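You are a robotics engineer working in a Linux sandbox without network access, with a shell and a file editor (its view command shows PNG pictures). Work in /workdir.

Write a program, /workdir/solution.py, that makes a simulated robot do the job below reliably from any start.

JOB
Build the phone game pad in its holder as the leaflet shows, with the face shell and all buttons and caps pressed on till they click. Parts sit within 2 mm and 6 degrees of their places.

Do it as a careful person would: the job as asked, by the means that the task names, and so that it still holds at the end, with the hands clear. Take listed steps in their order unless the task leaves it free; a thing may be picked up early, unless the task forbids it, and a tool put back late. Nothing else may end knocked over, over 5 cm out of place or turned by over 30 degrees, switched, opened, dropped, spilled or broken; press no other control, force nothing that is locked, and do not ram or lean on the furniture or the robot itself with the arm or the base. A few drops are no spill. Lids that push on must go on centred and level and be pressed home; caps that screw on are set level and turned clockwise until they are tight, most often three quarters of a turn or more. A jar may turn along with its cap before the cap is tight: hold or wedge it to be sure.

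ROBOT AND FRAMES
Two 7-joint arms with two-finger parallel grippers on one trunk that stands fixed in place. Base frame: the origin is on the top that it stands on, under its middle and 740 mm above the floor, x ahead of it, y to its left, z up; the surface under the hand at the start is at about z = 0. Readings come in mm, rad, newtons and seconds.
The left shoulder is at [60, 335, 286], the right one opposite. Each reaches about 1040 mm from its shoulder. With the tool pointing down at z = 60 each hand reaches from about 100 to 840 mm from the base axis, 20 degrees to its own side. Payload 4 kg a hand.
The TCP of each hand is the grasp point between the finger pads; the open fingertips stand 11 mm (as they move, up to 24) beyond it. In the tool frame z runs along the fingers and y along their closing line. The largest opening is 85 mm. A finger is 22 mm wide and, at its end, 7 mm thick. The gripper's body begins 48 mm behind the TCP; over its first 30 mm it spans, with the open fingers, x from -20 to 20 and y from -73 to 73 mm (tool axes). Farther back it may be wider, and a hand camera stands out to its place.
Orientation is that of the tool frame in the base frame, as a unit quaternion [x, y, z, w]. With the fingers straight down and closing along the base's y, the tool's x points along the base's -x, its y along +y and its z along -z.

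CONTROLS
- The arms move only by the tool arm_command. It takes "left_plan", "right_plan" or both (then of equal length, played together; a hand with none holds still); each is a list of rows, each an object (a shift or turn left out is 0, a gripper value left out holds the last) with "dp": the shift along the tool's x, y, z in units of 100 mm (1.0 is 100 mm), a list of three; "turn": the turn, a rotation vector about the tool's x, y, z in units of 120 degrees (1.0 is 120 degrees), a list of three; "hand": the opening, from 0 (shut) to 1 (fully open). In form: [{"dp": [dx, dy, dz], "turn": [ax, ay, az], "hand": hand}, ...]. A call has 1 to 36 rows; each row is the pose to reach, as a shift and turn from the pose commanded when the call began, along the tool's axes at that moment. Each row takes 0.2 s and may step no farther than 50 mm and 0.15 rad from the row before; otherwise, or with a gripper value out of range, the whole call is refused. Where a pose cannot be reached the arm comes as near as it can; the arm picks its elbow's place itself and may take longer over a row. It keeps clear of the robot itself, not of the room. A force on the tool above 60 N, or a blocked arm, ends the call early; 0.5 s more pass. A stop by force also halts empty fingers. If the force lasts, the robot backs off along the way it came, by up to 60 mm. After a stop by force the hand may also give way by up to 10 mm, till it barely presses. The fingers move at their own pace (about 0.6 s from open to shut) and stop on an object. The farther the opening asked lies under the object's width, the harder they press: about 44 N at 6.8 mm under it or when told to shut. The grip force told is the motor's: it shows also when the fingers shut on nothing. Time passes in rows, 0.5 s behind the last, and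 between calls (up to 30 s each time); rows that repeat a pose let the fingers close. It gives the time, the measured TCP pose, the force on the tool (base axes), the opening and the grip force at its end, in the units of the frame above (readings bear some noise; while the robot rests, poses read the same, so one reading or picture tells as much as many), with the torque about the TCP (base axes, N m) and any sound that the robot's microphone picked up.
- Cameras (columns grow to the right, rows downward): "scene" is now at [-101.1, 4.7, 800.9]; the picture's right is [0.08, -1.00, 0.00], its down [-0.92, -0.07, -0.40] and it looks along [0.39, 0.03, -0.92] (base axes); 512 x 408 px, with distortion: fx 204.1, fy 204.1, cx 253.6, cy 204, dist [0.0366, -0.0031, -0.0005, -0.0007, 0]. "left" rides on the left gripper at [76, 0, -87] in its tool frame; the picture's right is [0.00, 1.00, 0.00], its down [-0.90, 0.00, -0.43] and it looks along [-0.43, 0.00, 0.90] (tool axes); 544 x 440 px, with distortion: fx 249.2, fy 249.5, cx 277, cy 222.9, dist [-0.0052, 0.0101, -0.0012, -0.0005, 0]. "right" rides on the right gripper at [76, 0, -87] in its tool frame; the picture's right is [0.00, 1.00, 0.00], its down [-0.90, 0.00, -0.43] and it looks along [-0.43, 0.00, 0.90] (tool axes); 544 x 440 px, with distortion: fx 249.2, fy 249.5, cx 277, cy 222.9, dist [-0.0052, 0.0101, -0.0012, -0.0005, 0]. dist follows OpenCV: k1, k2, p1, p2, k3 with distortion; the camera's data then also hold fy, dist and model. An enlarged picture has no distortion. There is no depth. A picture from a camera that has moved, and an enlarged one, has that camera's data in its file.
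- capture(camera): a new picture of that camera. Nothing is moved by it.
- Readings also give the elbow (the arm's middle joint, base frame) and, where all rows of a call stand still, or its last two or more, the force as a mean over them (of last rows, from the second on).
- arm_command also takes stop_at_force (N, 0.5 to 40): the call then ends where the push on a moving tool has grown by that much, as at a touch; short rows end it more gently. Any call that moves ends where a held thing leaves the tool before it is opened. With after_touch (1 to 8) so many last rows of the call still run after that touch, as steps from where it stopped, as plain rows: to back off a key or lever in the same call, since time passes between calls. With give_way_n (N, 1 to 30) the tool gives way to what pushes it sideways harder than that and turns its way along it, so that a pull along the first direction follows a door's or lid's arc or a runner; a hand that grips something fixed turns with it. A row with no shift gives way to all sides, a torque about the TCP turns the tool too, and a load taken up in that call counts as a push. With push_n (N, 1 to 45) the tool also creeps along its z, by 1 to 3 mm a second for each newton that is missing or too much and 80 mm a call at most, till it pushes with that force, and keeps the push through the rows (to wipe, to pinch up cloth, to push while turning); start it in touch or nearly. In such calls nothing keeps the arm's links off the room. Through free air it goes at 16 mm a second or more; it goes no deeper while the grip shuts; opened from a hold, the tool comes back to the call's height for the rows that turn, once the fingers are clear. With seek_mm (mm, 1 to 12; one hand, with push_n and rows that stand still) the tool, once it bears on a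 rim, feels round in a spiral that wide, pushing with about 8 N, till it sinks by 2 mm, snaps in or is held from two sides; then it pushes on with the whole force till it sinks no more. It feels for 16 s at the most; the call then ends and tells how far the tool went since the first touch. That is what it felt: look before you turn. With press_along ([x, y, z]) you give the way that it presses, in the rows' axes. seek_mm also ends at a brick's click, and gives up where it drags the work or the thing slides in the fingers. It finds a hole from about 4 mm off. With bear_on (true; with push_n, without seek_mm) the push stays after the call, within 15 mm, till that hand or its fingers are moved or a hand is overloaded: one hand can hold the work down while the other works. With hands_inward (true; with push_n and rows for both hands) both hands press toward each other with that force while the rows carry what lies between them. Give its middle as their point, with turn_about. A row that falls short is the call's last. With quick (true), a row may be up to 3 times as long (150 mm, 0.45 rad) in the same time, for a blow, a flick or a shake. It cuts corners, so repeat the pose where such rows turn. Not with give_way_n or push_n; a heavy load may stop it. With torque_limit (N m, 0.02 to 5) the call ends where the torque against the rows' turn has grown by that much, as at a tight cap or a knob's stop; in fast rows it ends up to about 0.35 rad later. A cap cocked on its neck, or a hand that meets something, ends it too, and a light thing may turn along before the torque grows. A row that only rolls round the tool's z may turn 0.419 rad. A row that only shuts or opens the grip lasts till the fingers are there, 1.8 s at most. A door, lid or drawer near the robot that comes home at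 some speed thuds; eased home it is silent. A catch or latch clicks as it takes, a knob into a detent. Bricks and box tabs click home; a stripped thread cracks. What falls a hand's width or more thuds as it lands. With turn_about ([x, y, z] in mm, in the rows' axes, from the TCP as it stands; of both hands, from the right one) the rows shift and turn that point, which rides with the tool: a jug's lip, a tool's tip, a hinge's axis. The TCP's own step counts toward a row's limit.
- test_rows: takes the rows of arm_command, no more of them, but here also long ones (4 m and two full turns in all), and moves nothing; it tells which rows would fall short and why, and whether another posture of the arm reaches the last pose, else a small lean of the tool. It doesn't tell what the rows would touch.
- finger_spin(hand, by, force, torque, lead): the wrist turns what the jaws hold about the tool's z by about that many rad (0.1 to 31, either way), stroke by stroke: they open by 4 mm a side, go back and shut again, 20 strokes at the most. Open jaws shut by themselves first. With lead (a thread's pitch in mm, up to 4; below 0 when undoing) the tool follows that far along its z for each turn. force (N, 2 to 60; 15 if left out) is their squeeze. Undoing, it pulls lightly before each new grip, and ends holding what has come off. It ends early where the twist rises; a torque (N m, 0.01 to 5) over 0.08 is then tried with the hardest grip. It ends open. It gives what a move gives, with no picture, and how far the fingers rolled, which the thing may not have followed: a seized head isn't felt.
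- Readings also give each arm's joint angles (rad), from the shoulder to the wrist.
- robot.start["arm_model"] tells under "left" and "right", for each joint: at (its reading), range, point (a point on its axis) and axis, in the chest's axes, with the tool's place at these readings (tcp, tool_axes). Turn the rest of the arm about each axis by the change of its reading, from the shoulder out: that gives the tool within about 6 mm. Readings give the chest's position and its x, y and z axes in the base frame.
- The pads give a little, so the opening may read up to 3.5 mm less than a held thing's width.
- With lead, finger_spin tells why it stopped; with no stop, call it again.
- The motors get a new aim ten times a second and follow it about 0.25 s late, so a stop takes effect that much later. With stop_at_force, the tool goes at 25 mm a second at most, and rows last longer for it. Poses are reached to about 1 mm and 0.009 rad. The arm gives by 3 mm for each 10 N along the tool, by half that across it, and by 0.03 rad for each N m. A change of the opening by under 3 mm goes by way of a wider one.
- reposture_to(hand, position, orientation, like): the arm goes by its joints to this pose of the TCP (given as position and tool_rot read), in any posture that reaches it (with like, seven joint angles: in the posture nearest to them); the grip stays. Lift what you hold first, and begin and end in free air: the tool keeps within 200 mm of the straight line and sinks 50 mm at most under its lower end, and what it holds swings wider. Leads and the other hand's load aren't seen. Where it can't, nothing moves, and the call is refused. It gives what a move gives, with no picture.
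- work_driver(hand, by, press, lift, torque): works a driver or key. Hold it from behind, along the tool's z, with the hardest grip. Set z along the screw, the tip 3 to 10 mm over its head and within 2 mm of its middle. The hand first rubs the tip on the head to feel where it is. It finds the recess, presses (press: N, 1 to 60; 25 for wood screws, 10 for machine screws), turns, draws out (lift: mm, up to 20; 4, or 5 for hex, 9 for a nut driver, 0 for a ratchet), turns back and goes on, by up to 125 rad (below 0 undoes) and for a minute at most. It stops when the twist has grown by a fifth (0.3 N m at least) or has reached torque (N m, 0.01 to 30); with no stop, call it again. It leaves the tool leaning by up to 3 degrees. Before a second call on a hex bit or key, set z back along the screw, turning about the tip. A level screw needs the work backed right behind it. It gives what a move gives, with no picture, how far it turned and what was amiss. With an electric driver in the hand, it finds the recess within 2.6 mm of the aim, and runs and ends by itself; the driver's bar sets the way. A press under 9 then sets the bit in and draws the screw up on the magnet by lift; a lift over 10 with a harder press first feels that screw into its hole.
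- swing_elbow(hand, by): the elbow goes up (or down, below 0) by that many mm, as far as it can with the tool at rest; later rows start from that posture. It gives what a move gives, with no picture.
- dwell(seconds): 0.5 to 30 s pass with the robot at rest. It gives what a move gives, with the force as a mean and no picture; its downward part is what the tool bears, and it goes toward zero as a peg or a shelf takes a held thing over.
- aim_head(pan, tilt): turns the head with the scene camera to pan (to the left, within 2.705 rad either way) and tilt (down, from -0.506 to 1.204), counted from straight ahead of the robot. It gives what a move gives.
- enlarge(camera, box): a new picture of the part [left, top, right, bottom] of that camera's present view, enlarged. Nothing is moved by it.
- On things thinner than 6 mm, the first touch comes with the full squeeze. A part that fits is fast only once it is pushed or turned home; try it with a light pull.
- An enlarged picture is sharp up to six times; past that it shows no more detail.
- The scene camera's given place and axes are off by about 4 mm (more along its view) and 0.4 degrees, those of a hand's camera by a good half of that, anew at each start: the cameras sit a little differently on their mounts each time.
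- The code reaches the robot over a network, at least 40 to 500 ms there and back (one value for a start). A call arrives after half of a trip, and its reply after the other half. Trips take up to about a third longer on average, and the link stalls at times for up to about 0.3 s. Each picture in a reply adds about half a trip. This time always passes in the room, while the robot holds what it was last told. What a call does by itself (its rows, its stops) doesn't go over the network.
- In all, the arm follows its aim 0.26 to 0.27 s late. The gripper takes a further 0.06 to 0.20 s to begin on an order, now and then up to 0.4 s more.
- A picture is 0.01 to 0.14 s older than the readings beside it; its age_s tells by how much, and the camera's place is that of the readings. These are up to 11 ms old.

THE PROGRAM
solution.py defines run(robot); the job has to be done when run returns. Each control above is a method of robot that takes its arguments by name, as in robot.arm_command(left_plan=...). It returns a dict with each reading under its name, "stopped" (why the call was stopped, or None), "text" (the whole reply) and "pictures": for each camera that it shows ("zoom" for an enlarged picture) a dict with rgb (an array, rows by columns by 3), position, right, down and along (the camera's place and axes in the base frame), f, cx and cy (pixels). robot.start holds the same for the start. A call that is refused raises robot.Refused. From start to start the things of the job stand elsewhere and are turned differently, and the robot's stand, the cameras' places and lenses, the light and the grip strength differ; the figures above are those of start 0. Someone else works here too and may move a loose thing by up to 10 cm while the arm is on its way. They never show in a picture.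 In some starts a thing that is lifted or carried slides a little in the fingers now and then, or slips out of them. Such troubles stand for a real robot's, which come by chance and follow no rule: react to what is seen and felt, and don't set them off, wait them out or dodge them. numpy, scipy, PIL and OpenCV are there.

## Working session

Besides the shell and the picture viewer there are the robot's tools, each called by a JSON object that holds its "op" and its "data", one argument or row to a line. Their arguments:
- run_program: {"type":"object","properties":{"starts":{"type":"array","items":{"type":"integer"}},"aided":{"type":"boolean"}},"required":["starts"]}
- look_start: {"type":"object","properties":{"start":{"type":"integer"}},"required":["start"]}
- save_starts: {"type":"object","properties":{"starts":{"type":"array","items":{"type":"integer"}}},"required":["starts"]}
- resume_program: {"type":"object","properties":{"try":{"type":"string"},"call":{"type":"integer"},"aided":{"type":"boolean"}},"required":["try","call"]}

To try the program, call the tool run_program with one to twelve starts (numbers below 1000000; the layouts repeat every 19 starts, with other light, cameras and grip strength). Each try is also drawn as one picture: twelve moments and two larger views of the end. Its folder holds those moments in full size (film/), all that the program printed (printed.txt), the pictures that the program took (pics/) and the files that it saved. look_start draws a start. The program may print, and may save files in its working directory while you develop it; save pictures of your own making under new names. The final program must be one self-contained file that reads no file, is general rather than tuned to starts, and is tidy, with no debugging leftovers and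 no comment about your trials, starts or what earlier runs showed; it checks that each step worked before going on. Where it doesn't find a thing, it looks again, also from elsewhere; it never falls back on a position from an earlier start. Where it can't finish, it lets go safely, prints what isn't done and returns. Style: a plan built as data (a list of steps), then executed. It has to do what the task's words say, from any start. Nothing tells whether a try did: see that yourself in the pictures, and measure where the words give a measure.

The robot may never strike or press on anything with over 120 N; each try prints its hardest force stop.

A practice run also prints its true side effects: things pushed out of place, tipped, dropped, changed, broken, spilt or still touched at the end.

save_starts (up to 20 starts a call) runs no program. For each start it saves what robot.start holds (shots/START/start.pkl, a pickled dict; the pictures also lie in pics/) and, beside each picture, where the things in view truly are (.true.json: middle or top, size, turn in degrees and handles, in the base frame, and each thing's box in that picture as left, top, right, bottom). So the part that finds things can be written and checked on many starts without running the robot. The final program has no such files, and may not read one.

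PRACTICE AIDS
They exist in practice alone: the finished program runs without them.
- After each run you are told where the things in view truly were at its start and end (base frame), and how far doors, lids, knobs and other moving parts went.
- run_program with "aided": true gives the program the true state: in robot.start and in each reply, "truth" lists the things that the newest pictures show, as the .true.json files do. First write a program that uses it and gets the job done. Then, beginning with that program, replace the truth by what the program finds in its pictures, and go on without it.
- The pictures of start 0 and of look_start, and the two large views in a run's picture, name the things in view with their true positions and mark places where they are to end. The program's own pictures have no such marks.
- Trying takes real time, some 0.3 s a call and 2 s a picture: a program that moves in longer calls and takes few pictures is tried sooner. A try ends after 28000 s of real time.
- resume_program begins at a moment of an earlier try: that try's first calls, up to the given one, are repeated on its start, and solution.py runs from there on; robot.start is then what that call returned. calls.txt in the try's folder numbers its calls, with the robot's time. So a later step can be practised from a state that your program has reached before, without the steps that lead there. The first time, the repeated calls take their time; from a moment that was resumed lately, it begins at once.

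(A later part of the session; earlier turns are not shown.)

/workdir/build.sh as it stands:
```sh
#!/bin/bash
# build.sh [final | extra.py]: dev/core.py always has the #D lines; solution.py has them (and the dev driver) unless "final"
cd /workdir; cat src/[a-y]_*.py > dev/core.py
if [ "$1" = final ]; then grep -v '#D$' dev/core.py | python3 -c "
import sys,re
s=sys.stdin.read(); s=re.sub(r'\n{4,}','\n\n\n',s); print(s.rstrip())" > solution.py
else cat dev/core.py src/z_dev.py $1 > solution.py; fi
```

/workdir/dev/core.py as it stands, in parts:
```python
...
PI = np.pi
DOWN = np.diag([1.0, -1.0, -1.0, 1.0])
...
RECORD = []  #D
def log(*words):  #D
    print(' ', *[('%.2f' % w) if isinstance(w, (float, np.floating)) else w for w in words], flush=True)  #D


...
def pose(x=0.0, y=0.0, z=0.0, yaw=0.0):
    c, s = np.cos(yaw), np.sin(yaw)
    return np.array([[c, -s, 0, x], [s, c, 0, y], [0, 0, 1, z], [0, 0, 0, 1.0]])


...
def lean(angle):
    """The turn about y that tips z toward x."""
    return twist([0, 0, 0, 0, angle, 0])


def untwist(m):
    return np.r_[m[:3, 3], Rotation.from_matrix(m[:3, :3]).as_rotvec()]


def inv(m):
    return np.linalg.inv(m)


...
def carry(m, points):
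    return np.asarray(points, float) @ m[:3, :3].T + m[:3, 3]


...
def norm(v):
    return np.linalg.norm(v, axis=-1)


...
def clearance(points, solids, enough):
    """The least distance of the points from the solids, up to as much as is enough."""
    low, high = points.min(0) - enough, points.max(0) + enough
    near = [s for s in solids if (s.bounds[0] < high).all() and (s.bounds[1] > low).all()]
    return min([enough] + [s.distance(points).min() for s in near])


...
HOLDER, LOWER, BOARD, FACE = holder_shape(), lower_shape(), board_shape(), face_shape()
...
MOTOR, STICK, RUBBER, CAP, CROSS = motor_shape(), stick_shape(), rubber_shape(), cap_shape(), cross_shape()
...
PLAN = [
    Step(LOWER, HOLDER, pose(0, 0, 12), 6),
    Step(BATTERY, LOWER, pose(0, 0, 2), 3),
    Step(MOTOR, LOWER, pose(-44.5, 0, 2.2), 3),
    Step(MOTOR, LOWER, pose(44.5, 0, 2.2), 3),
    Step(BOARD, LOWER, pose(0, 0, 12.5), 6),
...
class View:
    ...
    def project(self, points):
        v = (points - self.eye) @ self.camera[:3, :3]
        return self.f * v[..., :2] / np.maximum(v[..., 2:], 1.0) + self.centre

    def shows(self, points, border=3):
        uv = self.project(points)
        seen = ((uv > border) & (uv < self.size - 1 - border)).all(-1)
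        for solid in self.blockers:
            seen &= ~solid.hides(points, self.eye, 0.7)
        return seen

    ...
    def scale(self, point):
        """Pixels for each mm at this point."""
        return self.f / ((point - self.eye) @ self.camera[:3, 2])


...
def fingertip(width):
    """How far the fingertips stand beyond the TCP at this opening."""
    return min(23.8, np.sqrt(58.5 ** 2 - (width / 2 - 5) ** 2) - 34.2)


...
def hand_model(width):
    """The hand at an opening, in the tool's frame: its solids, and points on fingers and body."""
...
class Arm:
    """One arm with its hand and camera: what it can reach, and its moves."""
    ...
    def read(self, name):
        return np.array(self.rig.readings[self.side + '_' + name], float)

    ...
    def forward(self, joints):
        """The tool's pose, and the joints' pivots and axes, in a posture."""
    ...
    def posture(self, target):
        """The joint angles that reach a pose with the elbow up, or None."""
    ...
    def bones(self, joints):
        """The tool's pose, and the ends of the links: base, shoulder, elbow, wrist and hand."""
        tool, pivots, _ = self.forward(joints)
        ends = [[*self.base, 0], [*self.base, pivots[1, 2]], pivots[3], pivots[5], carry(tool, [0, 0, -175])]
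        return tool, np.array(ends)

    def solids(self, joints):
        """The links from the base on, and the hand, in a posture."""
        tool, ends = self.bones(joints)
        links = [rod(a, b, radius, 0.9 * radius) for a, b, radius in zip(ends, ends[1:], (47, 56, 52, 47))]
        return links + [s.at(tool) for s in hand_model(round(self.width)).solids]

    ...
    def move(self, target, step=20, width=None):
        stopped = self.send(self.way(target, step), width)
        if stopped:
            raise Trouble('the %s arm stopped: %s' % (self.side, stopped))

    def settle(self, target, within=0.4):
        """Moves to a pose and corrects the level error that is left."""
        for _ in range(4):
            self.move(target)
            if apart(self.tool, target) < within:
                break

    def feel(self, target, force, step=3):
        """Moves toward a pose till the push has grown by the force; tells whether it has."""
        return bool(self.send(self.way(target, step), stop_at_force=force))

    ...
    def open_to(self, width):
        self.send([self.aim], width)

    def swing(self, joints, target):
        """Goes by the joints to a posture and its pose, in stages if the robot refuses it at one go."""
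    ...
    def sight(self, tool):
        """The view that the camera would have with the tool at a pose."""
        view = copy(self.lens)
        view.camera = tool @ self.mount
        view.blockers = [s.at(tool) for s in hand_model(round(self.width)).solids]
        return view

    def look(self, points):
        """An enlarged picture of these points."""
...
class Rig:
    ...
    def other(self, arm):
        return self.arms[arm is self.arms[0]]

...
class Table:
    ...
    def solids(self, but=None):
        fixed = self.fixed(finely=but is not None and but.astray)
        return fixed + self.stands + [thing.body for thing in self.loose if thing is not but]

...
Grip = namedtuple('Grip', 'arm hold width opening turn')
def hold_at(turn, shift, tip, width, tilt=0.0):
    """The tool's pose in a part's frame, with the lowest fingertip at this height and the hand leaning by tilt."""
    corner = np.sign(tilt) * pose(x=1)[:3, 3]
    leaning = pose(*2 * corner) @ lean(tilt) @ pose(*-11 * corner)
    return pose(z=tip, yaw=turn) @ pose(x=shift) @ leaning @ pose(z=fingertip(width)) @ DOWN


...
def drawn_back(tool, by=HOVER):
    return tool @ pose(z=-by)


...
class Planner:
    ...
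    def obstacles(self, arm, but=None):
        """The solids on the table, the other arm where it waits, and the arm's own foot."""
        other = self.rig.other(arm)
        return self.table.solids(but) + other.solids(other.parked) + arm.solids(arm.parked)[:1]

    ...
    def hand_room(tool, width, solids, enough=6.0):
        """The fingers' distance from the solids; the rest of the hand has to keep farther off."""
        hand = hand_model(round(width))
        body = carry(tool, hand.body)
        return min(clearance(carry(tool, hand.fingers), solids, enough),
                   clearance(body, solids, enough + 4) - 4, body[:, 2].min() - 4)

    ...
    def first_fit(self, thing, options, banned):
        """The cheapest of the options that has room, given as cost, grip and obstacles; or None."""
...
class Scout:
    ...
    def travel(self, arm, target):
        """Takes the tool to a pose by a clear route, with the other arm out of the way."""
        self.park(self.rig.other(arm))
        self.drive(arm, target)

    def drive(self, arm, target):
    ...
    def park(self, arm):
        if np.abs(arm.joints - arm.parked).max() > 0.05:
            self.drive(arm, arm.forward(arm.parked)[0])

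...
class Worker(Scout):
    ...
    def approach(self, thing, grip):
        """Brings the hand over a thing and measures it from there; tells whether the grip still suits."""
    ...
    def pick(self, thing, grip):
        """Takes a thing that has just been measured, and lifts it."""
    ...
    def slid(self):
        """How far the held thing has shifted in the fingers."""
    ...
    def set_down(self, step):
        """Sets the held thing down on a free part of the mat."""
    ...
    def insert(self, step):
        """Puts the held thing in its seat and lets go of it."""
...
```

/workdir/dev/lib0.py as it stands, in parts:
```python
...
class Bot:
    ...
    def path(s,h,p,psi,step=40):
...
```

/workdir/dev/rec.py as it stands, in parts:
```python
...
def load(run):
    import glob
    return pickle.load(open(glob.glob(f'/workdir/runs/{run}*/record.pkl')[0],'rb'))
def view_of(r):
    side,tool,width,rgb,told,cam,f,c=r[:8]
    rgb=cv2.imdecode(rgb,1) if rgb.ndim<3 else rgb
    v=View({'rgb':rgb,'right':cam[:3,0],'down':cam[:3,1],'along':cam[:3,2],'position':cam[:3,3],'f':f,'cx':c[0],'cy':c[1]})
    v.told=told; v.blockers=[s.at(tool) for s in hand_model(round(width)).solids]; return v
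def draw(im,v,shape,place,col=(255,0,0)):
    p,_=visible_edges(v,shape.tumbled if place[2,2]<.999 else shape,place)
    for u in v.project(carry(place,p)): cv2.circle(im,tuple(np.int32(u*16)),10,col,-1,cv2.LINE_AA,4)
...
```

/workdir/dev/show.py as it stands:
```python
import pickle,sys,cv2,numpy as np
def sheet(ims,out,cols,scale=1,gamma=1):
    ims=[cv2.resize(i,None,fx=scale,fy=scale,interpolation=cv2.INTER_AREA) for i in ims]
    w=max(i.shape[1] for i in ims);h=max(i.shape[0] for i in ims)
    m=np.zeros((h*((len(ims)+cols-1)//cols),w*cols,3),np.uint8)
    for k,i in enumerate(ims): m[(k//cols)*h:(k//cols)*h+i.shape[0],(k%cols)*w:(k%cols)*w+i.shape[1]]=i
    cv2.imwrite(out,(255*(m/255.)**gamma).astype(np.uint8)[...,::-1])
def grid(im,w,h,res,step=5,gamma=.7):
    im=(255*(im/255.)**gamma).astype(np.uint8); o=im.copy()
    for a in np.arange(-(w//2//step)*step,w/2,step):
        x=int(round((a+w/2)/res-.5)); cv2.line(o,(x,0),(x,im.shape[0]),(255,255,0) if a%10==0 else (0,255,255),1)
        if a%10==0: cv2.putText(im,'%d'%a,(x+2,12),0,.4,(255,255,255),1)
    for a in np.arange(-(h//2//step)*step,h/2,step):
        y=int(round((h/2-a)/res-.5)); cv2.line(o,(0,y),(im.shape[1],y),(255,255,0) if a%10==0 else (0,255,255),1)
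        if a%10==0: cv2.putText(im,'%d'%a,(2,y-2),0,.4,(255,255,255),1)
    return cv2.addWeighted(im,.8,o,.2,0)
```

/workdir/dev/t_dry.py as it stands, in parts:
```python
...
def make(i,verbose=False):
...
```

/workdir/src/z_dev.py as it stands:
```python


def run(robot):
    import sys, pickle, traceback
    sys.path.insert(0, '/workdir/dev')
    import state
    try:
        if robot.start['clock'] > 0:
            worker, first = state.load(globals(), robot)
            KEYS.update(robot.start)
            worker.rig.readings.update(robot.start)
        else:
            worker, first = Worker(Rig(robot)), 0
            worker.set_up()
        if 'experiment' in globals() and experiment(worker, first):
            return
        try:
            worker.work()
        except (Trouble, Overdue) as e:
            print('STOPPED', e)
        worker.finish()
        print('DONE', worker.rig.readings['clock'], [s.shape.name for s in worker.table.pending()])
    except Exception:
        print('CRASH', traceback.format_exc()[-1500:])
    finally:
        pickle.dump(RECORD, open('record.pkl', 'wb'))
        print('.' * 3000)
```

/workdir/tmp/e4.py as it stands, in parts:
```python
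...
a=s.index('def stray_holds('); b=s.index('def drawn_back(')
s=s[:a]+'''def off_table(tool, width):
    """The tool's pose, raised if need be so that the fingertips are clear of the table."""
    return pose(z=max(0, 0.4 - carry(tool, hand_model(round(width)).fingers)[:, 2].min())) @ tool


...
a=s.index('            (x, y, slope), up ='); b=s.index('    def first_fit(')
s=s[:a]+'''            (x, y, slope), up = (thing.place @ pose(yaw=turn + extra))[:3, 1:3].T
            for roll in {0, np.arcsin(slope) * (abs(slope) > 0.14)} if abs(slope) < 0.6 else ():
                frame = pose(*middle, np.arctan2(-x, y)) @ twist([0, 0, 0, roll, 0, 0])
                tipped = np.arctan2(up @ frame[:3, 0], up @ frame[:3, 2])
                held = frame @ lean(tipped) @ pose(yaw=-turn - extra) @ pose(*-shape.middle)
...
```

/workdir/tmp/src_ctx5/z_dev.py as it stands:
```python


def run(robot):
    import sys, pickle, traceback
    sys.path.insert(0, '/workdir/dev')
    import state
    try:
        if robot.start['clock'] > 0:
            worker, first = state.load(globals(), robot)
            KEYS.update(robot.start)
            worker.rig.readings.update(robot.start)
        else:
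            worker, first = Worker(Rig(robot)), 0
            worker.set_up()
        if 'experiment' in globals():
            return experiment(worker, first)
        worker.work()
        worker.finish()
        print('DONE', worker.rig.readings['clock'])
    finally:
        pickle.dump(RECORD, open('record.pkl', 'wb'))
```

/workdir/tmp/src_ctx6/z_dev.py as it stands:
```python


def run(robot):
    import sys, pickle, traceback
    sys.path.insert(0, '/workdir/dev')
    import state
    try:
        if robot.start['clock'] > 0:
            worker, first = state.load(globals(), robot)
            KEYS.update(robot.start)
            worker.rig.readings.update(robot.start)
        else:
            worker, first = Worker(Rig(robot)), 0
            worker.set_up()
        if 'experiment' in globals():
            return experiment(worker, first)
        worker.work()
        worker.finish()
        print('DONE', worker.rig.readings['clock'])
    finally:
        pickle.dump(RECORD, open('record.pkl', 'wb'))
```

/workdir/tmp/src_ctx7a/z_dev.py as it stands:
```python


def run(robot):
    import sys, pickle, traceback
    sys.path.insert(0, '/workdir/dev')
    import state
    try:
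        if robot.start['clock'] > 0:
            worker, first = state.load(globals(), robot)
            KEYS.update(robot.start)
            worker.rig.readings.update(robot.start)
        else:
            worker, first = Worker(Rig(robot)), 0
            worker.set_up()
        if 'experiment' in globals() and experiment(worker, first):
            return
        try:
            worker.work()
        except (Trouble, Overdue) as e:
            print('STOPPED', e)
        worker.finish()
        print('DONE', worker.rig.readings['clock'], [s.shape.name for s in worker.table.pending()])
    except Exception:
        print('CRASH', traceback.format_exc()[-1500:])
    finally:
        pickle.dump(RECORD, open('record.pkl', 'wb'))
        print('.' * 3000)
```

View /workdir/tmp/rec.png

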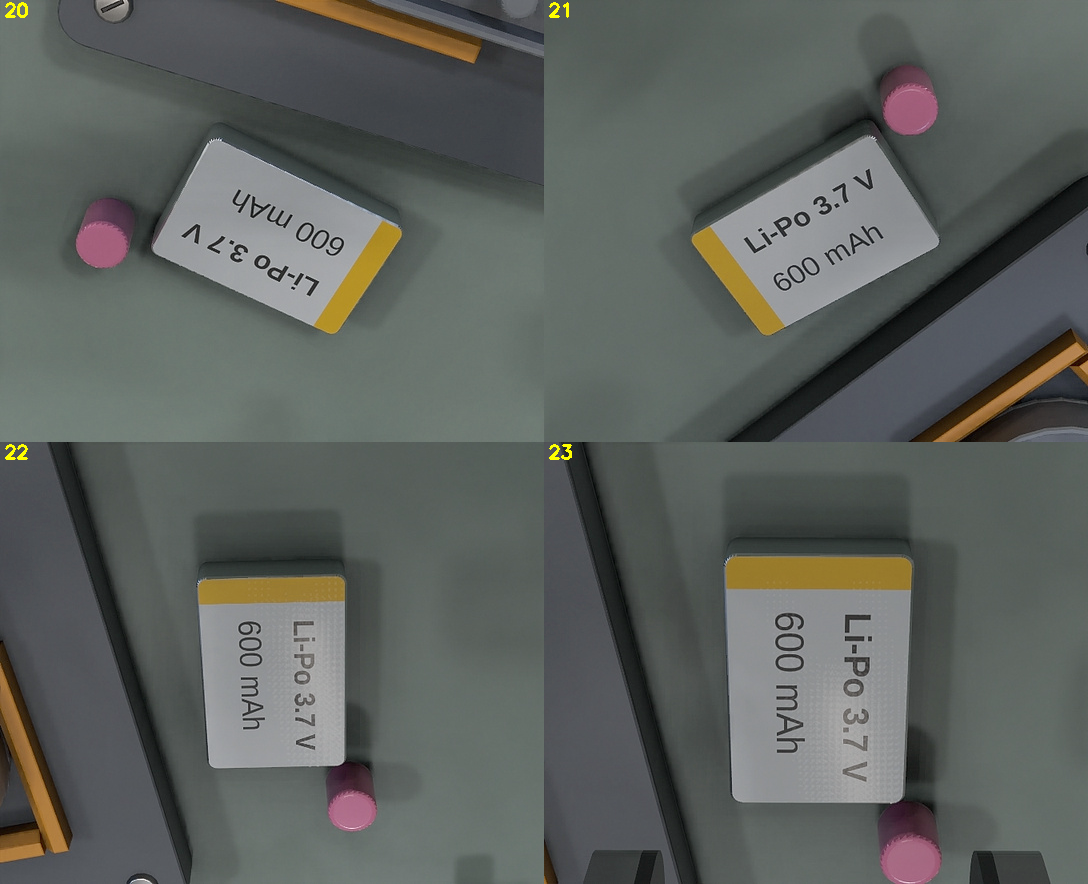

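```bash
cd /workdir && python3 - <<'E'
import sys; sys.path.insert(0,'dev')
from rec import *
R=load('020_start22'); ims=[]
for r in [r for r in R if len(r)>8 and r[8]=='contact rubber'][-8:][:7:1]:
    v=view_of(r); im=(255*(v.rgb/255.)**0.6).astype(np.uint8); draw(im,v,RUBBER,r[9])
    for s in hand_model(round(r[2])).solids[:2]:
        c=carry(r[1],s.corners[4:]); cv2.polylines(im,[np.int32(v.project(c))],True,(255,255,0),1)
    ims.append(im)
sheet([ims[i] for i in (0,1,4,6)],'tmp/rec.png',2)
E
```

```text
(no output)
```

View /workdir/tmp/rec.png

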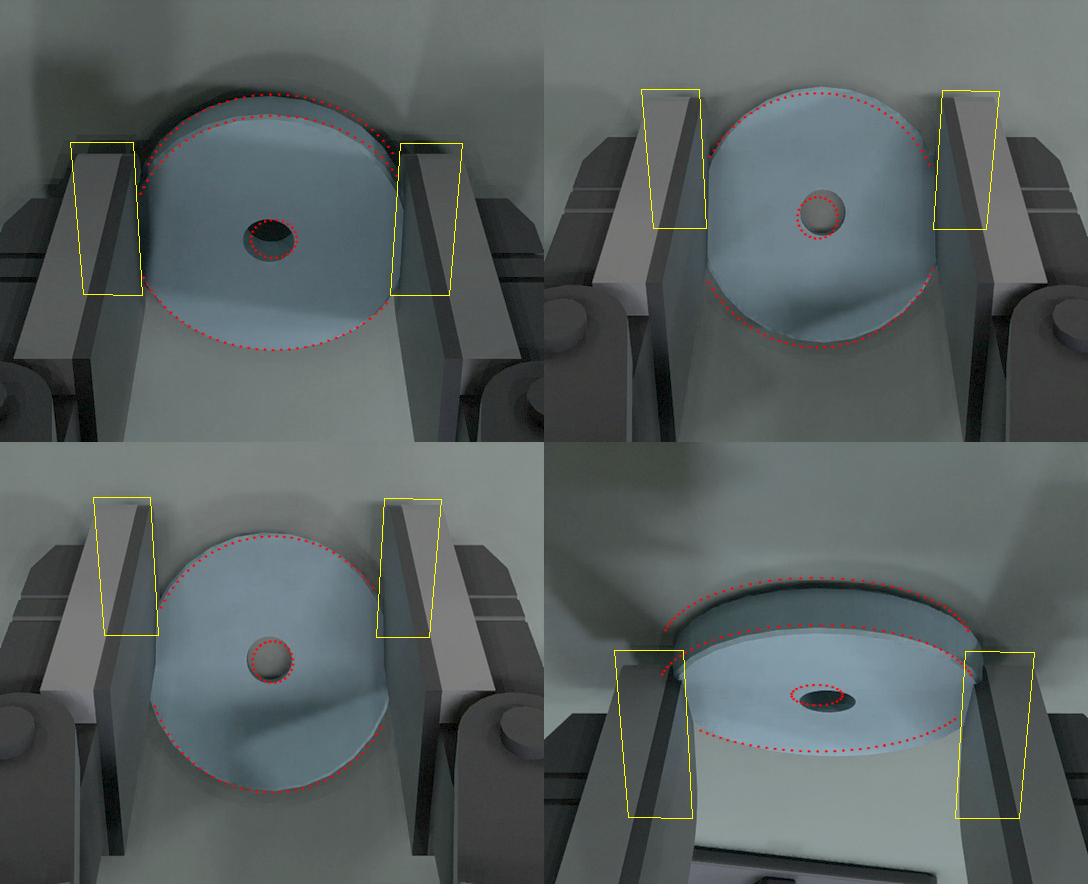

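```bash
cd /workdir && cat dev/t_dry.py; cat dev/t_stray.py; cat dev/t_case.py; cat dev/ed.py dev/state.py
```

```text
from fake import *
import core,time
SH={s.name:s for s in INV}
def make(i,verbose=False):
    mat,tall,holder,stands,loose,unseen=pickle.load(open(f'data/world{i}.pkl','rb'))
    W=Worker(Rig(Fake(i))); T=Table.__new__(Table); T.mat,T.tall,T.holder,T.stands,T.unseen=mat,tall,holder,stands,unseen; T.built={};T.mistaken=[];T.upset=set()
    T.loose=[Thing(SH[n],P) for n,P in loose]; W.table=T; W.planner=Planner(W.rig,T); rig=W.rig; W.clock=clock=[0]
    def swing(a,q,t):
        clock[0]+=np.abs(q-a.joints).max()/.4+1; rig.readings[a.side+'_joint angles']=q; setp(a,t)
    def setp(a,t): a.aim=t; rig.readings[a.side+'_position']=t[:3,3]; rig.readings[a.side+'_tool_rot']=Rotation.from_matrix(t[:3,:3]).as_quat()
    def send(a,poses,width=None,**k):
        clock[0]+=.2*len(poses)+.7; q=a.posture(poses[-1]); 
        if q is not None: rig.readings[a.side+'_joint angles']=q
        setp(a,poses[-1])
        if width is not None: rig.readings[a.side+'_grip_width']=width+(7 if W.held is None and getattr(W,'closing',0) else 0)
    Arm.swing=swing; Arm.send=send; W.inspect=lambda a,t:True; W.slid=lambda:0; W.sits=lambda a,s:True; W.press=lambda a,s:True
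    op=W.pick
    def pick(t,g):
        W.closing=1; op(t,g); W.closing=0
    W.pick=pick
    core.log=(lambda *w:print(*w) if w[0] in('grip','set down','stray grip') else 0) if verbose else (lambda *w:None)
    for a in rig.arms: a.holder=holder
    for a in rig.arms:
        a.parked=W.planner.waiting_posture(a); swing(a,a.parked,a.forward(a.parked)[0])
    return W
def dry(i,verbose=False):
    W=make(i,verbose); T=W.table; ev=[]; ch=W.choose
    def choose(th,step):
        t,g,d=ch(th,step); tilt=np.degrees(np.arccos(-g.hold[2,2]))
        ev.append(g.arm.side[0].upper()+('' if d else '*%s(t%d)'%(t.shape.name[:5],tilt))+('' if g.opening-g.width>9 else '!')); return t,g,d
    W.choose=choose; t0=time.time()
    while T.pending():
        st=T.pending()[0]
        try: W.advance()
        except Trouble as e: ev.append('[FAIL %s: %s]'%(st.shape.name,e)); W.held=None; T.built[st]=T.seat(st)
    print(i,'sim %d s cpu %d s'%(W.clock[0],time.time()-t0),' '.join(ev),flush=True)
if __name__=='__main__':
    v='-v' in sys.argv
    for i in [int(a) for a in sys.argv[1:] if a!='-v']: dry(i,v)
from t_dry import *
rng=np.random.default_rng(0)
for i in map(int,sys.argv[1:]):
    for shape,turn,tilt in ((TEAL,0,90),(BAR,PI/2,90),(CAP,0,63),(CAP,0,90),(CAP,0,180),(CROSS,PI/4,55),(CROSS,0,180),(STICK,0,90),(MOTOR,0,90),(HOME,PI/2,180),(HOME,PI/2,90),(BATTERY,0,180),(RUBBER,0,180),(RUBBER,0,90),(FACE,0,8),(BOARD,PI/2,14)):
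        W=make(i,False); T=W.table; t=next(t for t in T.loose if t.shape is shape); T.loose.remove(t)
        if shape.rest: T.stands=[]
        P=pose(*t.place[:2,3],0,yaw_of(t.place) if shape.large else rng.uniform(0,6.28))@pose(yaw=-turn)@lean(np.radians(tilt))@pose(yaw=turn)
        t=T.thing_at(shape,pose(z=-carry(P,shape.points)[:,2].min())@P); T.loose.append(t); t0=time.time()
        out=[]; core.log=lambda *w: out.append(w) if w[0] in('set down','stray grip') else 0
        try: W.rescue(t,next(s for s in PLAN if s.shape is shape))
        except Trouble as e: out.append(('FAIL',e))
        print(i,shape.name[:8],tilt,*[np.round(x,0) if isinstance(x,(float,np.ndarray)) else x for w in out for x in w],'cpu %.1f'%(time.time()-t0),'sim %d'%W.clock[0])
"""t_case.py RUNPREFIX [-w] [idx..] : offline examine of saved cases; sheet in tmp/rec.png"""
import os; os.environ['OMP_NUM_THREADS']=os.environ['OPENBLAS_NUM_THREADS']='1'
import sys,pickle,glob,time; sys.path.insert(0,'/workdir/dev')
from rec import *
import core
cv2.setNumThreads(1)
LOG=[]; core.log=lambda *w: LOG.append(w)
def unpack(ds):
    out=[]
    for d in ds:
        p=Prism.__new__(Prism); vars(p).update(d); out.append(p)
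    return out
def cases(run):
    out=[]
    for f in sorted(glob.glob(f'/workdir/data/cases/{run}*.pkl')):
        for k,c in enumerate(pickle.load(open(f,'rb'))): c['id']=f.split('/')[-1][:-4]+':%d'%k; out.append(c)
    return out
def views_of(c,odds=True):
    shape=SH[c['shape']]; vs=[]
    for d in c['views']:
        cam=d['camera']; v=View({'rgb':cv2.imdecode(d['rgb'],1),'right':cam[:3,0],'down':cam[:3,1],'along':cam[:3,2],'position':cam[:3,3],'f':d['f'],'cx':d['centre'][0],'cy':d['centre'][1]})
        v.blockers=unpack(d['blockers'])
        if odds:
            known=silhouette(v,v.blockers[:4]+unpack(c['dis']))
            v.odds={t:np.minimum(o,2-2*np.float32(known)) for t,o in odds_of(v,shape,c['mat'],np.array(c['point'],float)).items()}
        vs.append(v)
    return vs
N=170
def pic(v,shape,place,odds=False):
    im=(255*(v.rgb/255.)**0.75).astype(np.uint8)
    if odds: im=np.repeat(np.uint8((np.max(list(v.odds.values()),0)+2)*63)[...,None],3,2)
    if place is None: return cv2.resize(im,(N,N),interpolation=cv2.INTER_AREA)
    c=v.project(carry(place,shape.middle)); r=int(v.scale(place[:3,3])*(shape.size*1.1+2))
    im=cv2.resize(cv2.getRectSubPix(im,(2*r,2*r),tuple(map(float,c))),(N,N),interpolation=cv2.INTER_AREA)
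    f=lambda p:np.int32(((v.project(carry(place,p))-c+r)*N/2/r-0.5)*16)
    if not odds:
        for u in f(visible_edges(v,shape.tumbled,place)[0]): cv2.circle(im,tuple(u),6,(255,255,255),-1,cv2.LINE_AA,4)
        a,b=f([[0,0,shape.height],[0,0,shape.height+4]]); cv2.line(im,tuple(a),tuple(b),(0,255,255),1,cv2.LINE_AA,4)
    return im
def work(c):
    shape=SH[c['shape']]; t=time.time(); vs=views_of(c); LOG.clear()
    ps=gather(vs,shape,c['point'],c['reach'],unpack(c['fixed'])); t1=time.time()
    place,m=max((attitude(vs,shape,p) for p in ps),key=lambda f:f[1],default=(None,0))
    tr=c['truth'][0][1:] if c['truth'] else None
    out=[c['id'],shape.name[:8],len(vs),'R%d'%c['reach'],LOG[0][1]]
    if place is not None:
        mid=carry(place,shape.middle); tilt=np.degrees(tilt_of(place))
        out+=['m %.2f'%m,'tilt %.0f'%tilt,'low %.1f'%carry(place,shape.points)[:,2].min(),*[np.round(l[1],2) for l in LOG[1:]]]
        if tr: out+=['| err %.1f'%norm(mid-tr[0]),'true',tr[2],'BAD' if norm(mid-tr[0])>3 or abs(tilt-tr[2])>15 else '']
    else: out+=['NONE',tr]
    print(*out,'t %.0f+%.0f'%(t1-t,time.time()-t1),flush=True)
    if not vs: return [np.zeros((N,N,3),np.uint8)]*4
    return [pic(v,shape,place) for v in (vs*3)[:3]]+[pic(vs[0],shape,place,True)]
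def show(ims):
    ims=ims[:72]; ims+=[ims[0]*0]*(-len(ims)%8)
    cv2.imwrite('/workdir/tmp/rec.png',np.vstack([np.hstack(ims[i:i+8]) for i in range(0,len(ims),8)])[...,::-1])
if __name__=='__main__':
    C=cases(sys.argv[1]); ids=[a for a in sys.argv[2:] if a[0]!='-']
    C=[c for c in C if (any(c['id'].endswith(i) for i in ids) if ids else (c['reach']>100)==('-w' in sys.argv))]
    from multiprocessing import Pool
    show(sum(Pool(2).map(work,C,1),[]))
def sub(f,a,b,n=None):
    s=open('/workdir/src/'+f).read(); assert a in s,(f,a); assert n or s.count(a)==1,(f,a,s.count(a)); open('/workdir/src/'+f,'w').write(s.replace(a,b))
import pickle,os,io
NS={}
def lookup(name): return NS[name]
def step(k): return NS['PLAN'][k]
class P(pickle.Pickler):
    def reducer_override(s,o):
        if isinstance(o,type) and NS.get(o.__name__) is o and o.__module__ not in ('collections','numpy','builtins') and not o.__module__.startswith('scipy'): return lookup,(o.__name__,)
        if type(o) is NS['Shape']: return lookup,([k for k,v in NS.items() if v is o][0],)
        if type(o) is NS['Step']: return step,(NS['PLAN'].index(o),)
        if type(o).__name__=='Robot': return lookup,('ROBOT',)
        return NotImplemented
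def key(r): return open('/workdir/dev/resume.txt').read().strip()
def save(ns,worker,extra):
    NS.update(ns)
    keep=worker.rig.readings; worker.rig.readings={k:v for k,v in keep.items() if k!='pictures'}
    with open('state%s.pkl'%extra,'wb') as f: P(f).dump((worker,extra))
    worker.rig.readings=keep
def load(ns,robot,path=None):
    NS.update(ns); NS['ROBOT']=robot
    return pickle.load(open(path or key(robot.start),'rb'))
```

```bash
cd /workdir && sed -i "s/print('.' \* 3000)/print('.' * 1500)/" src/z_dev.py && cat > tmp/exp_fin.py <<'E'


def experiment(w, first):
    rig, pl = w.rig, w.planner
    L, R = rig.arms
    try:
        for arm in rig.arms: w.park(arm)
        yaw = -0.7; d = np.array([np.cos(yaw), np.sin(yaw)])
        p = np.array([330, 60])
        t = pose(*p, 110, yaw) @ lean(-PI / 3) @ DOWN
        w.drive(L, t)
        r = pose(*p + 44 * d, 235, yaw) @ DOWN
        R.swing(R.posture(pose(z=60) @ r), pose(z=60) @ r); R.move(r)
        for wd in (55, 12):
            L.open_to(wd)
            R.look(carry(L.tool, [(0, y, z) for y in (-wd / 2 - 20, wd / 2 + 20) for z in (-25, 26)])); RECORD[-1] += ('hand', L.tool, L.width)
        L.swing(L.posture(t @ pose(yaw=-1.4)), t @ pose(yaw=-1.4)); L.open_to(30)
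        R.look(carry(L.tool, [(x, 20, z) for x in (-20, 20) for z in (-25, 26)])); RECORD[-1] += ('hand', L.tool, L.width)
        R.swing(R.parked, R.forward(R.parked)[0]); w.park(L)
    except Trouble as e:
        print('finger', e)
    try:
        for arm in rig.arms: w.park(arm)
        arm = L
        def tool_at(x, g, side): return arm.holder @ pose(x, side * (55 + g + 7.3 + 15), 0.6 + fingertip(30)) @ DOWN
        solids = [t.body for t in w.table.loose] + w.table.stands + w.table.tall
        x, side = max(product(range(-70, 71, 10), (1, -1)), key=lambda a: pl.hand_room(tool_at(a[0], 5, a[1]), 40, solids, 30))
        w.travel(arm, drawn_back(tool_at(x, 5, side), 40)); arm.open_to(30)
        for g in (9, 7, 5, 3.5, 2.5, 1.5, 0.8):
            tool = tool_at(x, g, side)
            arm.settle(drawn_back(tool, 16)); hit = arm.feel(tool, 3, 1.5)
            e = untwist(inv(arm.holder) @ arm.tool)
            log('GAP', g, hit, 'gap', abs(e[1]) - 55 - 7.3 - arm.width / 2, 'tip z', e[2] - fingertip(arm.width), arm.read('ft_force'))
            arm.move(drawn_back(tool, 16))
        arm.move(drawn_back(tool, 65))
    except Trouble as e:
        print('gap', e)
    board = next(t for t in w.table.loose if t.shape is BOARD)
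    for turn, width in ((PI / 2, 13.5), (PI / 2, 13.5), (0, 5.5)):
        try:
            opts = [(norm(board.place[:2, 3] - a.base), Grip(a, pose(0, 14) @ hold_at(turn + e, 0, 2.2, width), width, 0, 0.0), pl.obstacles(a, board)) for a in rig.arms for e in (0, PI)]
            g = pl.first_fit(board, opts, [])
            w.approach(board, g); g = g._replace(opening=width + 7); w.pick(board, g); log('SWITCH', width, g.arm.width, w.slid()); w.set_down(PLAN[4]); board = w.table.loose[-1]
        except Trouble as e:
            print('board', e); break
    return True
E
./build.sh tmp/exp_fin.py && cd dev && python3 - <<'E'
import os; os.chdir('/workdir')
import sys; sys.path.insert(0,'/workdir/dev')
from t_dry import *
import core
exec(open('tmp/exp_fin.py').read(), vars(core))
core.Arm.look=lambda a,p: core.RECORD.append(())
for i in (0,4):
    W=make(i,True); core.log=lambda *w:print(*w) if w[0] in('GAP','SWITCH') else 0
    core.experiment(W,0)
E
```

```text
finger the left arm cannot get there
GAP 9 False gap 9.00000000000001 tip z 0.6000000000000014 [ 0.5  0.7 -0.6]
GAP 7 False gap 7.000000000000011 tip z 0.6000000000000014 [ 0.5  0.7 -0.6]
GAP 5 False gap 5.000000000000011 tip z 0.6000000000000014 [ 0.5  0.7 -0.6]
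GAP 3.5 False gap 3.5000000000000107 tip z 0.6000000000000014 [ 0.5  0.7 -0.6]
GAP 2.5 False gap 2.5000000000000107 tip z 0.6000000000000014 [ 0.5  0.7 -0.6]
GAP 1.5 False gap 1.5000000000000107 tip z 0.6000000000000014 [ 0.5  0.7 -0.6]
GAP 0.8 False gap 0.7999999999999936 tip z 0.6000000000000014 [ 0.5  0.7 -0.6]
SWITCH 13.5 13.5 0
SWITCH 13.5 13.5 0
SWITCH 5.5 5.5 0
finger the left arm cannot get there
GAP 9 False gap 9.00000000000001 tip z 0.6000000000000014 [-0.5  0.4  0.9]
GAP 7 False gap 7.000000000000011 tip z 0.6000000000000014 [-0.5  0.4  0.9]
GAP 5 False gap 5.000000000000011 tip z 0.6000000000000014 [-0.5  0.4  0.9]
GAP 3.5 False gap 3.5000000000000107 tip z 0.6000000000000014 [-0.5  0.4  0.9]
GAP 2.5 False gap 2.5000000000000107 tip z 0.6000000000000014 [-0.5  0.4  0.9]
GAP 1.5 False gap 1.5000000000000107 tip z 0.6000000000000014 [-0.5  0.4  0.9]
GAP 0.8 False gap 0.7999999999999936 tip z 0.6000000000000014 [-0.5  0.4  0.9]
SWITCH 13.5 13.5 0
SWITCH 13.5 13.5 0
SWITCH 5.5 5.5 0
```

```bash
cd /workdir && sed -i 's/p = np.array(\[330, 60\])/p = np.array([380, -120])/; s/yaw = -0.7;/yaw = -0.95;/' tmp/exp_fin.py && ./build.sh tmp/exp_fin.py && python3 - <<'E'
import sys; sys.path.insert(0,'/workdir/dev')
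from t_dry import *
import core
exec(open('tmp/exp_fin.py').read(), vars(core))
def look(a,p):
    core.RECORD.append(()); o=a.rig.other(a); 
    _,e=a.bones(a.joints); print('look', clearance(np.r_[np.linspace(e[1:-1],e[2:],10).reshape(-1,3)],o.solids(o.joints),200), clearance(carry(a.tool,hand_model(85).body),o.solids(o.joints),200), a.sight(a.tool).shows(p).mean())
core.Arm.look=look
for i in (0,4):
    W=make(i,True); core.log=lambda *w:print(*w) if w[0] in('SWITCH',) else 0
    core.experiment(W,0)
E
```

```text
look 200 111.49611128090345 1.0
look 200 111.49611128090345 1.0
look 200 68.78740581926161 1.0
SWITCH 13.5 13.5 0
SWITCH 13.5 13.5 0
SWITCH 5.5 5.5 0
look 200 111.49613306195337 1.0
look 200 111.49613306195337 1.0
look 200 68.78740795532764 1.0
SWITCH 13.5 13.5 0
SWITCH 13.5 13.5 0
SWITCH 5.5 5.5 0
```

{"op": "run_program", "data": {
  "starts": [0,23]
}}

```text
start 0: the program ran to its end; ended at 280 s after 167 calls; force stops 0; side effects: none; picture: runs/021_start0/film.png
truly, at the start (base frame, mm): lower shell middle [148.0, 112.0, 9.0], turned -144.0 degrees; pad battery middle [462.0, 546.0, 4.0], turned -172.0 degrees; circuit board middle [366.0, 258.0, 14.0], turned -119.0 degrees; rumble motor middle [541.0, 331.0, 5.0], turned -36.0 degrees; stick module middle [484.0, -21.0, 8.0], turned -55.0 degrees; contact rubber middle [340.0, 463.0, 14.0], turned -118.0 degrees; rumble motor middle [438.0, 478.0, 5.0], turned -131.0 degrees; stick module middle [469.0, 392.0, 8.0], turned -26.0 degrees; contact rubber middle [310.0, 406.0, 14.0], turned -118.0 degrees; face shell middle [265.0, -238.0, 8.0], turned 34.0 degrees; shoulder bar middle [399.0, 89.0, 6.0], turned 78.0 degrees; shoulder bar middle [390.0, -385.0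, 6.0], turned -3.0 degrees; direction cross middle [448.0, -93.0, 7.0], turned -157.0 degrees; home button middle [412.0, -47.0, 6.0], turned 139.0 degrees; play button middle [273.0, -118.0, 6.0], turned 44.0 degrees; play button middle [353.0, -363.0, 6.0], turned -5.0 degrees
truly, at the end (base frame, mm): lower shell middle [148.0, 112.0, 9.0], turned -144.0 degrees; pad battery middle [462.0, 546.0, 4.0], turned -172.0 degrees; circuit board middle [160.0, -140.0, 3.0], turned -118.0 degrees; rumble motor middle [541.0, 331.0, 5.0], turned -36.0 degrees; stick module middle [484.0, -21.0, 8.0], turned -55.0 degrees; contact rubber middle [340.0, 463.0, 14.0], turned -118.0 degrees; rumble motor middle [438.0, 478.0, 5.0], turned -131.0 degrees; stick module middle [469.0, 392.0, 8.0], turned -26.0 degrees; contact rubber middle [310.0, 406.0, 14.0], turned -118.0 degrees; face shell middle [265.0, -238.0, 8.0], turned 34.0 degrees; shoulder bar middle [399.0, 89.0, 6.0], turned 78.0 degrees; thumb cap middle [313.0, -384.0, 7.0], turned -179.0 degrees; shoulder bar middle [390.0, -385.0, 6.0], turned -3.0 degrees; thumb cap middle [206.0, -476.0, 7.0], turned -129.0 degrees; direction cross middle [448.0, -93.0, 7.0], turned -157.0 degrees; home button middle [412.0, -47.0, 6.0], turned 139.0 degrees
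it board [ 159.22 -140.72    0.  ] -118.13 moved 0.23 share 0.94
  at grip False [ 0.35  0.58  0.1  -0.22  0.06  0.  ] [-0.6  0.3  0.4]
  shut 14.00 30.5 [ 0.39  0.67  0.   -0.22  0.06  0.  ]
  in hand 20 [-0.23 -0.11  0.05] share 0.81 width 14.00
  SWITCH 13.50 14.00 0.31
  set down [ 159.5 -140.5    0. ] tilt 0.00 lean 0.00 fall 0.00
  on mat [-0.09 -0.91  0.1 ] [-0.9 -0.4  0.3]
  grip left [ 171.74 -148.09   91.  ] -118.13 opening 15.50 hold [ 0. 14. 26.  0.  0.  0.]
  recognise circuit board [np.float32(0.93), np.float32(0.53)]
  recognise circuit board [np.float32(0.47), np.float32(0.25)]
  inspect 21 circuit board [ 158.95 -141.24    0.  ] -118.36 moved 0.51 share 0.93
  at grip False [ 0.42  0.54  0.    0.06 -0.1   0.04] [ 0.5 -0.3  1.5]
  shut 5.90 42.7 [ 0.12  0.82 -0.2  -0.31  0.08  0.04]
  in hand 22 [ 0.41 -0.37  0.21] share 0.83 width 5.90
  SWITCH 5.50 5.90 0.74
  set down [ 159.5 -140.5    0. ] tilt 0.00 lean 0.00 fall 0.00
  on mat [ 0.44 -0.94 -0.1 ] [ 0.5 -1.   1.4]
.........................................................................................................................................................................................................................................................................................................................................................................................................................................................................................................................................................................................................................................................................................................................................................................................................................................................................................................................................................................................................................................................................................................................................................................................................................................................................................................................................................................................................................................................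...................................................................................................

start 23: the program ran to its end; ended at 270 s after 157 calls; force stops 0; side effects: none; picture: runs/021_start23/film.png
truly, at the start (base frame, mm): lower shell middle [125.0, 160.0, 9.0], turned -142.0 degrees; pad battery middle [424.0, -206.0, 4.0], turned 157.0 degrees; circuit board middle [364.0, 57.0, 14.0], turned -58.0 degrees; rumble motor middle [363.0, 226.0, 5.0], turned -78.0 degrees; stick module middle [483.0, 78.0, 8.0], turned 129.0 degrees; contact rubber middle [509.0, 230.0, 14.0], turned -61.0 degrees; rumble motor middle [470.0, 305.0, 5.0], turned 152.0 degrees; stick module middle [411.0, -44.0, 8.0], turned 85.0 degrees; contact rubber middle [540.0, 174.0, 14.0], turned -61.0 degrees; face shell middle [264.0, -333.0, 8.0], turned 180.0 degrees; shoulder bar middle [453.0, -363.0, 6.0], turned 130.0 degrees; thumb cap middle [476.0, -433.0, 7.0], turned -102.0 degrees; direction cross middle [379.0, -156.0, 7.0], turned 179.0 degrees; home button middle [459.0, -100.0, 6.0], turned -119.0 degrees; play button middle [535.0, -554.0, 6.0], turned -15.0 degrees; board rest middle [364.0, 57.0, 6.0], turned 32.0 degrees
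truly, at the end (base frame, mm): lower shell middle [125.0, 160.0, 9.0], turned -142.0 degrees; pad battery middle [424.0, -206.0, 4.0], turned 157.0 degrees; circuit board middle [223.0, 51.0, 3.0], turned -58.0 degrees; rumble motor middle [363.0, 226.0, 5.0], turned -78.0 degrees; stick module middle [483.0, 78.0, 8.0], turned 129.0 degrees; contact rubber middle [509.0, 230.0, 14.0], turned -61.0 degrees; rumble motor middle [470.0, 305.0, 5.0], turned 152.0 degrees; stick module middle [411.0, -44.0, 8.0], turned 85.0 degrees; contact rubber middle [540.0, 174.0, 14.0], turned -61.0 degrees; face shell middle [264.0, -333.0, 8.0], turned 180.0 degrees; shoulder bar middle [110.0, -508.0, 6.0], turned -111.0 degrees; thumb cap middle [177.0, -444.0, 7.0], turned 86.0 degrees; shoulder bar middle [453.0, -363.0, 6.0], turned 130.0 degrees; thumb cap middle [476.0, -433.0, 7.0], turned -102.0 degrees; direction cross middle [379.0, -156.0, 7.0], turned 179.0 degrees; home button middle [459.0, -100.0, 6.0], turned -119.0 degrees
2(0.35)]
  inspect 18 circuit board [224.06  50.96   0.  ] -58.46 moved 0.42 share 0.87
  at grip False [-0.65 -0.07 -0.3   0.11  0.03  0.1 ] [1.  0.6 0.5]
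  shut 14.00 23.2 [-0.65 -0.07 -0.3   0.11  0.03  0.1 ]
  in hand 19 [-0.45 -0.06 -0.22] share 0.71 width 14.00
  SWITCH 13.50 14.00 0.70
  set down [223.5  51.5   0. ] tilt 0.00 lean 0.00 fall 0.00
  on mat [ 0.44 -0.21  0.1 ] [ 0.1 -0.5  1.4]
  grip left [236.    58.68  91.  ] -58.31 opening 15.50 hold [ 0. 14. 26.  0.  0.  0.]
  recognise circuit board [np.float32(0.75), np.float32(0.54)]
  recognise circuit board [np.float32(0.42), np.float32(0.28)]
  inspect 20 circuit board [223.94  51.34   0.  ] -58.26 moved 0.15 share 0.75
  at grip False [ 0.66  0.47  0.2  -0.04  0.16 -0.11] [0.1 0.2 1.6]
  shut 6.00 12.3 [ 0.58  0.41  0.1  -0.04  0.16 -0.11]
  in hand 21 [ 0.14 -0.46  0.29] share 0.83 width 6.00
  SWITCH 5.50 6.00 0.82
  set down [223.5  51.5   0. ] tilt 0.00 lean 0.00 fall 0.00
  on mat [-0.2 -0.4  0. ] [ 0.4 -0.6  0.5]
............................................................................................................................................................................................................................................................................................................................................................................................................................................................................................................................................................................................................................................................................................................................................................................................................................................................................................................................................................................................................................................................................................................................................................................................................................................................................................................................................................................................................................................................................................................................................................
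```

```bash
cd /workdir; for s in 0 23; do grep "GAP\|^finger\|^gap\|^board\|CRASH\|stopped" runs/021_start$s/printed.txt | cut -c1-130; done; python3 - <<'E'
import sys; sys.path.insert(0,'dev')
from rec import *
R=load('021_start0'); ims=[]
for r in R:
    if len(r)>8 and r[8]=='hand':
        v=view_of(r); im=(255*(v.rgb/255.)**0.5).astype(np.uint8)
        for s in hand_model(round(r[10])).solids[:4]:
            c=carry(r[9],s.corners); c=c[s.corners[:,0]>0] if len(ims)<2 else c[s.corners[:,1]==s.corners[:,1].max()]
            cv2.polylines(im,[cv2.convexHull(np.int32(v.project(c)))],True,(255,0,0),1)
        ims.append(im); print(r[10], v.scale(r[9][:3,3]))
sheet(ims,'tmp/rec.png',3)
E
```

```text
  GAP 9 False gap 8.68 tip z 0.95 [-0.7 -0.5  1. ]
  GAP 7 False gap 7.28 tip z 1.35 [-0.7  0.3 -0.3]
  GAP 5 True gap 5.78 tip z 2.65 [-1.7 -0.9 -0.9]
  GAP 3.50 True gap 4.08 tip z 6.05 [-0.3  0.2  0.7]
  GAP 2.50 True gap 2.58 tip z 6.35 [-0.2  0.2 -0.1]
  GAP 1.50 True gap 1.38 tip z 6.25 [-0.5  0.1  0.8]
  GAP 0.80 True gap 0.68 tip z 6.35 [-0.2 -0.5  0.3]
  GAP 9 False gap 8.50 tip z 0.94 [-0.5 -1.   0. ]
  GAP 7 False gap 7.00 tip z 0.34 [-0.3 -0.8  1. ]
  GAP 5 True gap 5.60 tip z 3.64 [-0.5  0.4  0.3]
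  GAP 3.50 True gap 3.70 tip z 6.14 [-0.1  0.2  0.3]
  GAP 2.50 True gap 2.60 tip z 6.34 [-0.3  0.5  0.7]
  GAP 1.50 True gap 1.50 tip z 6.34 [-0.6 -0.1  0.6]
  GAP 0.80 True gap 0.70 tip z 6.34 [-1.4 -0.2  1.3]
55.0 5.030801958456604
11.9 6.140625186740746
29.9 6.147521735221688
```

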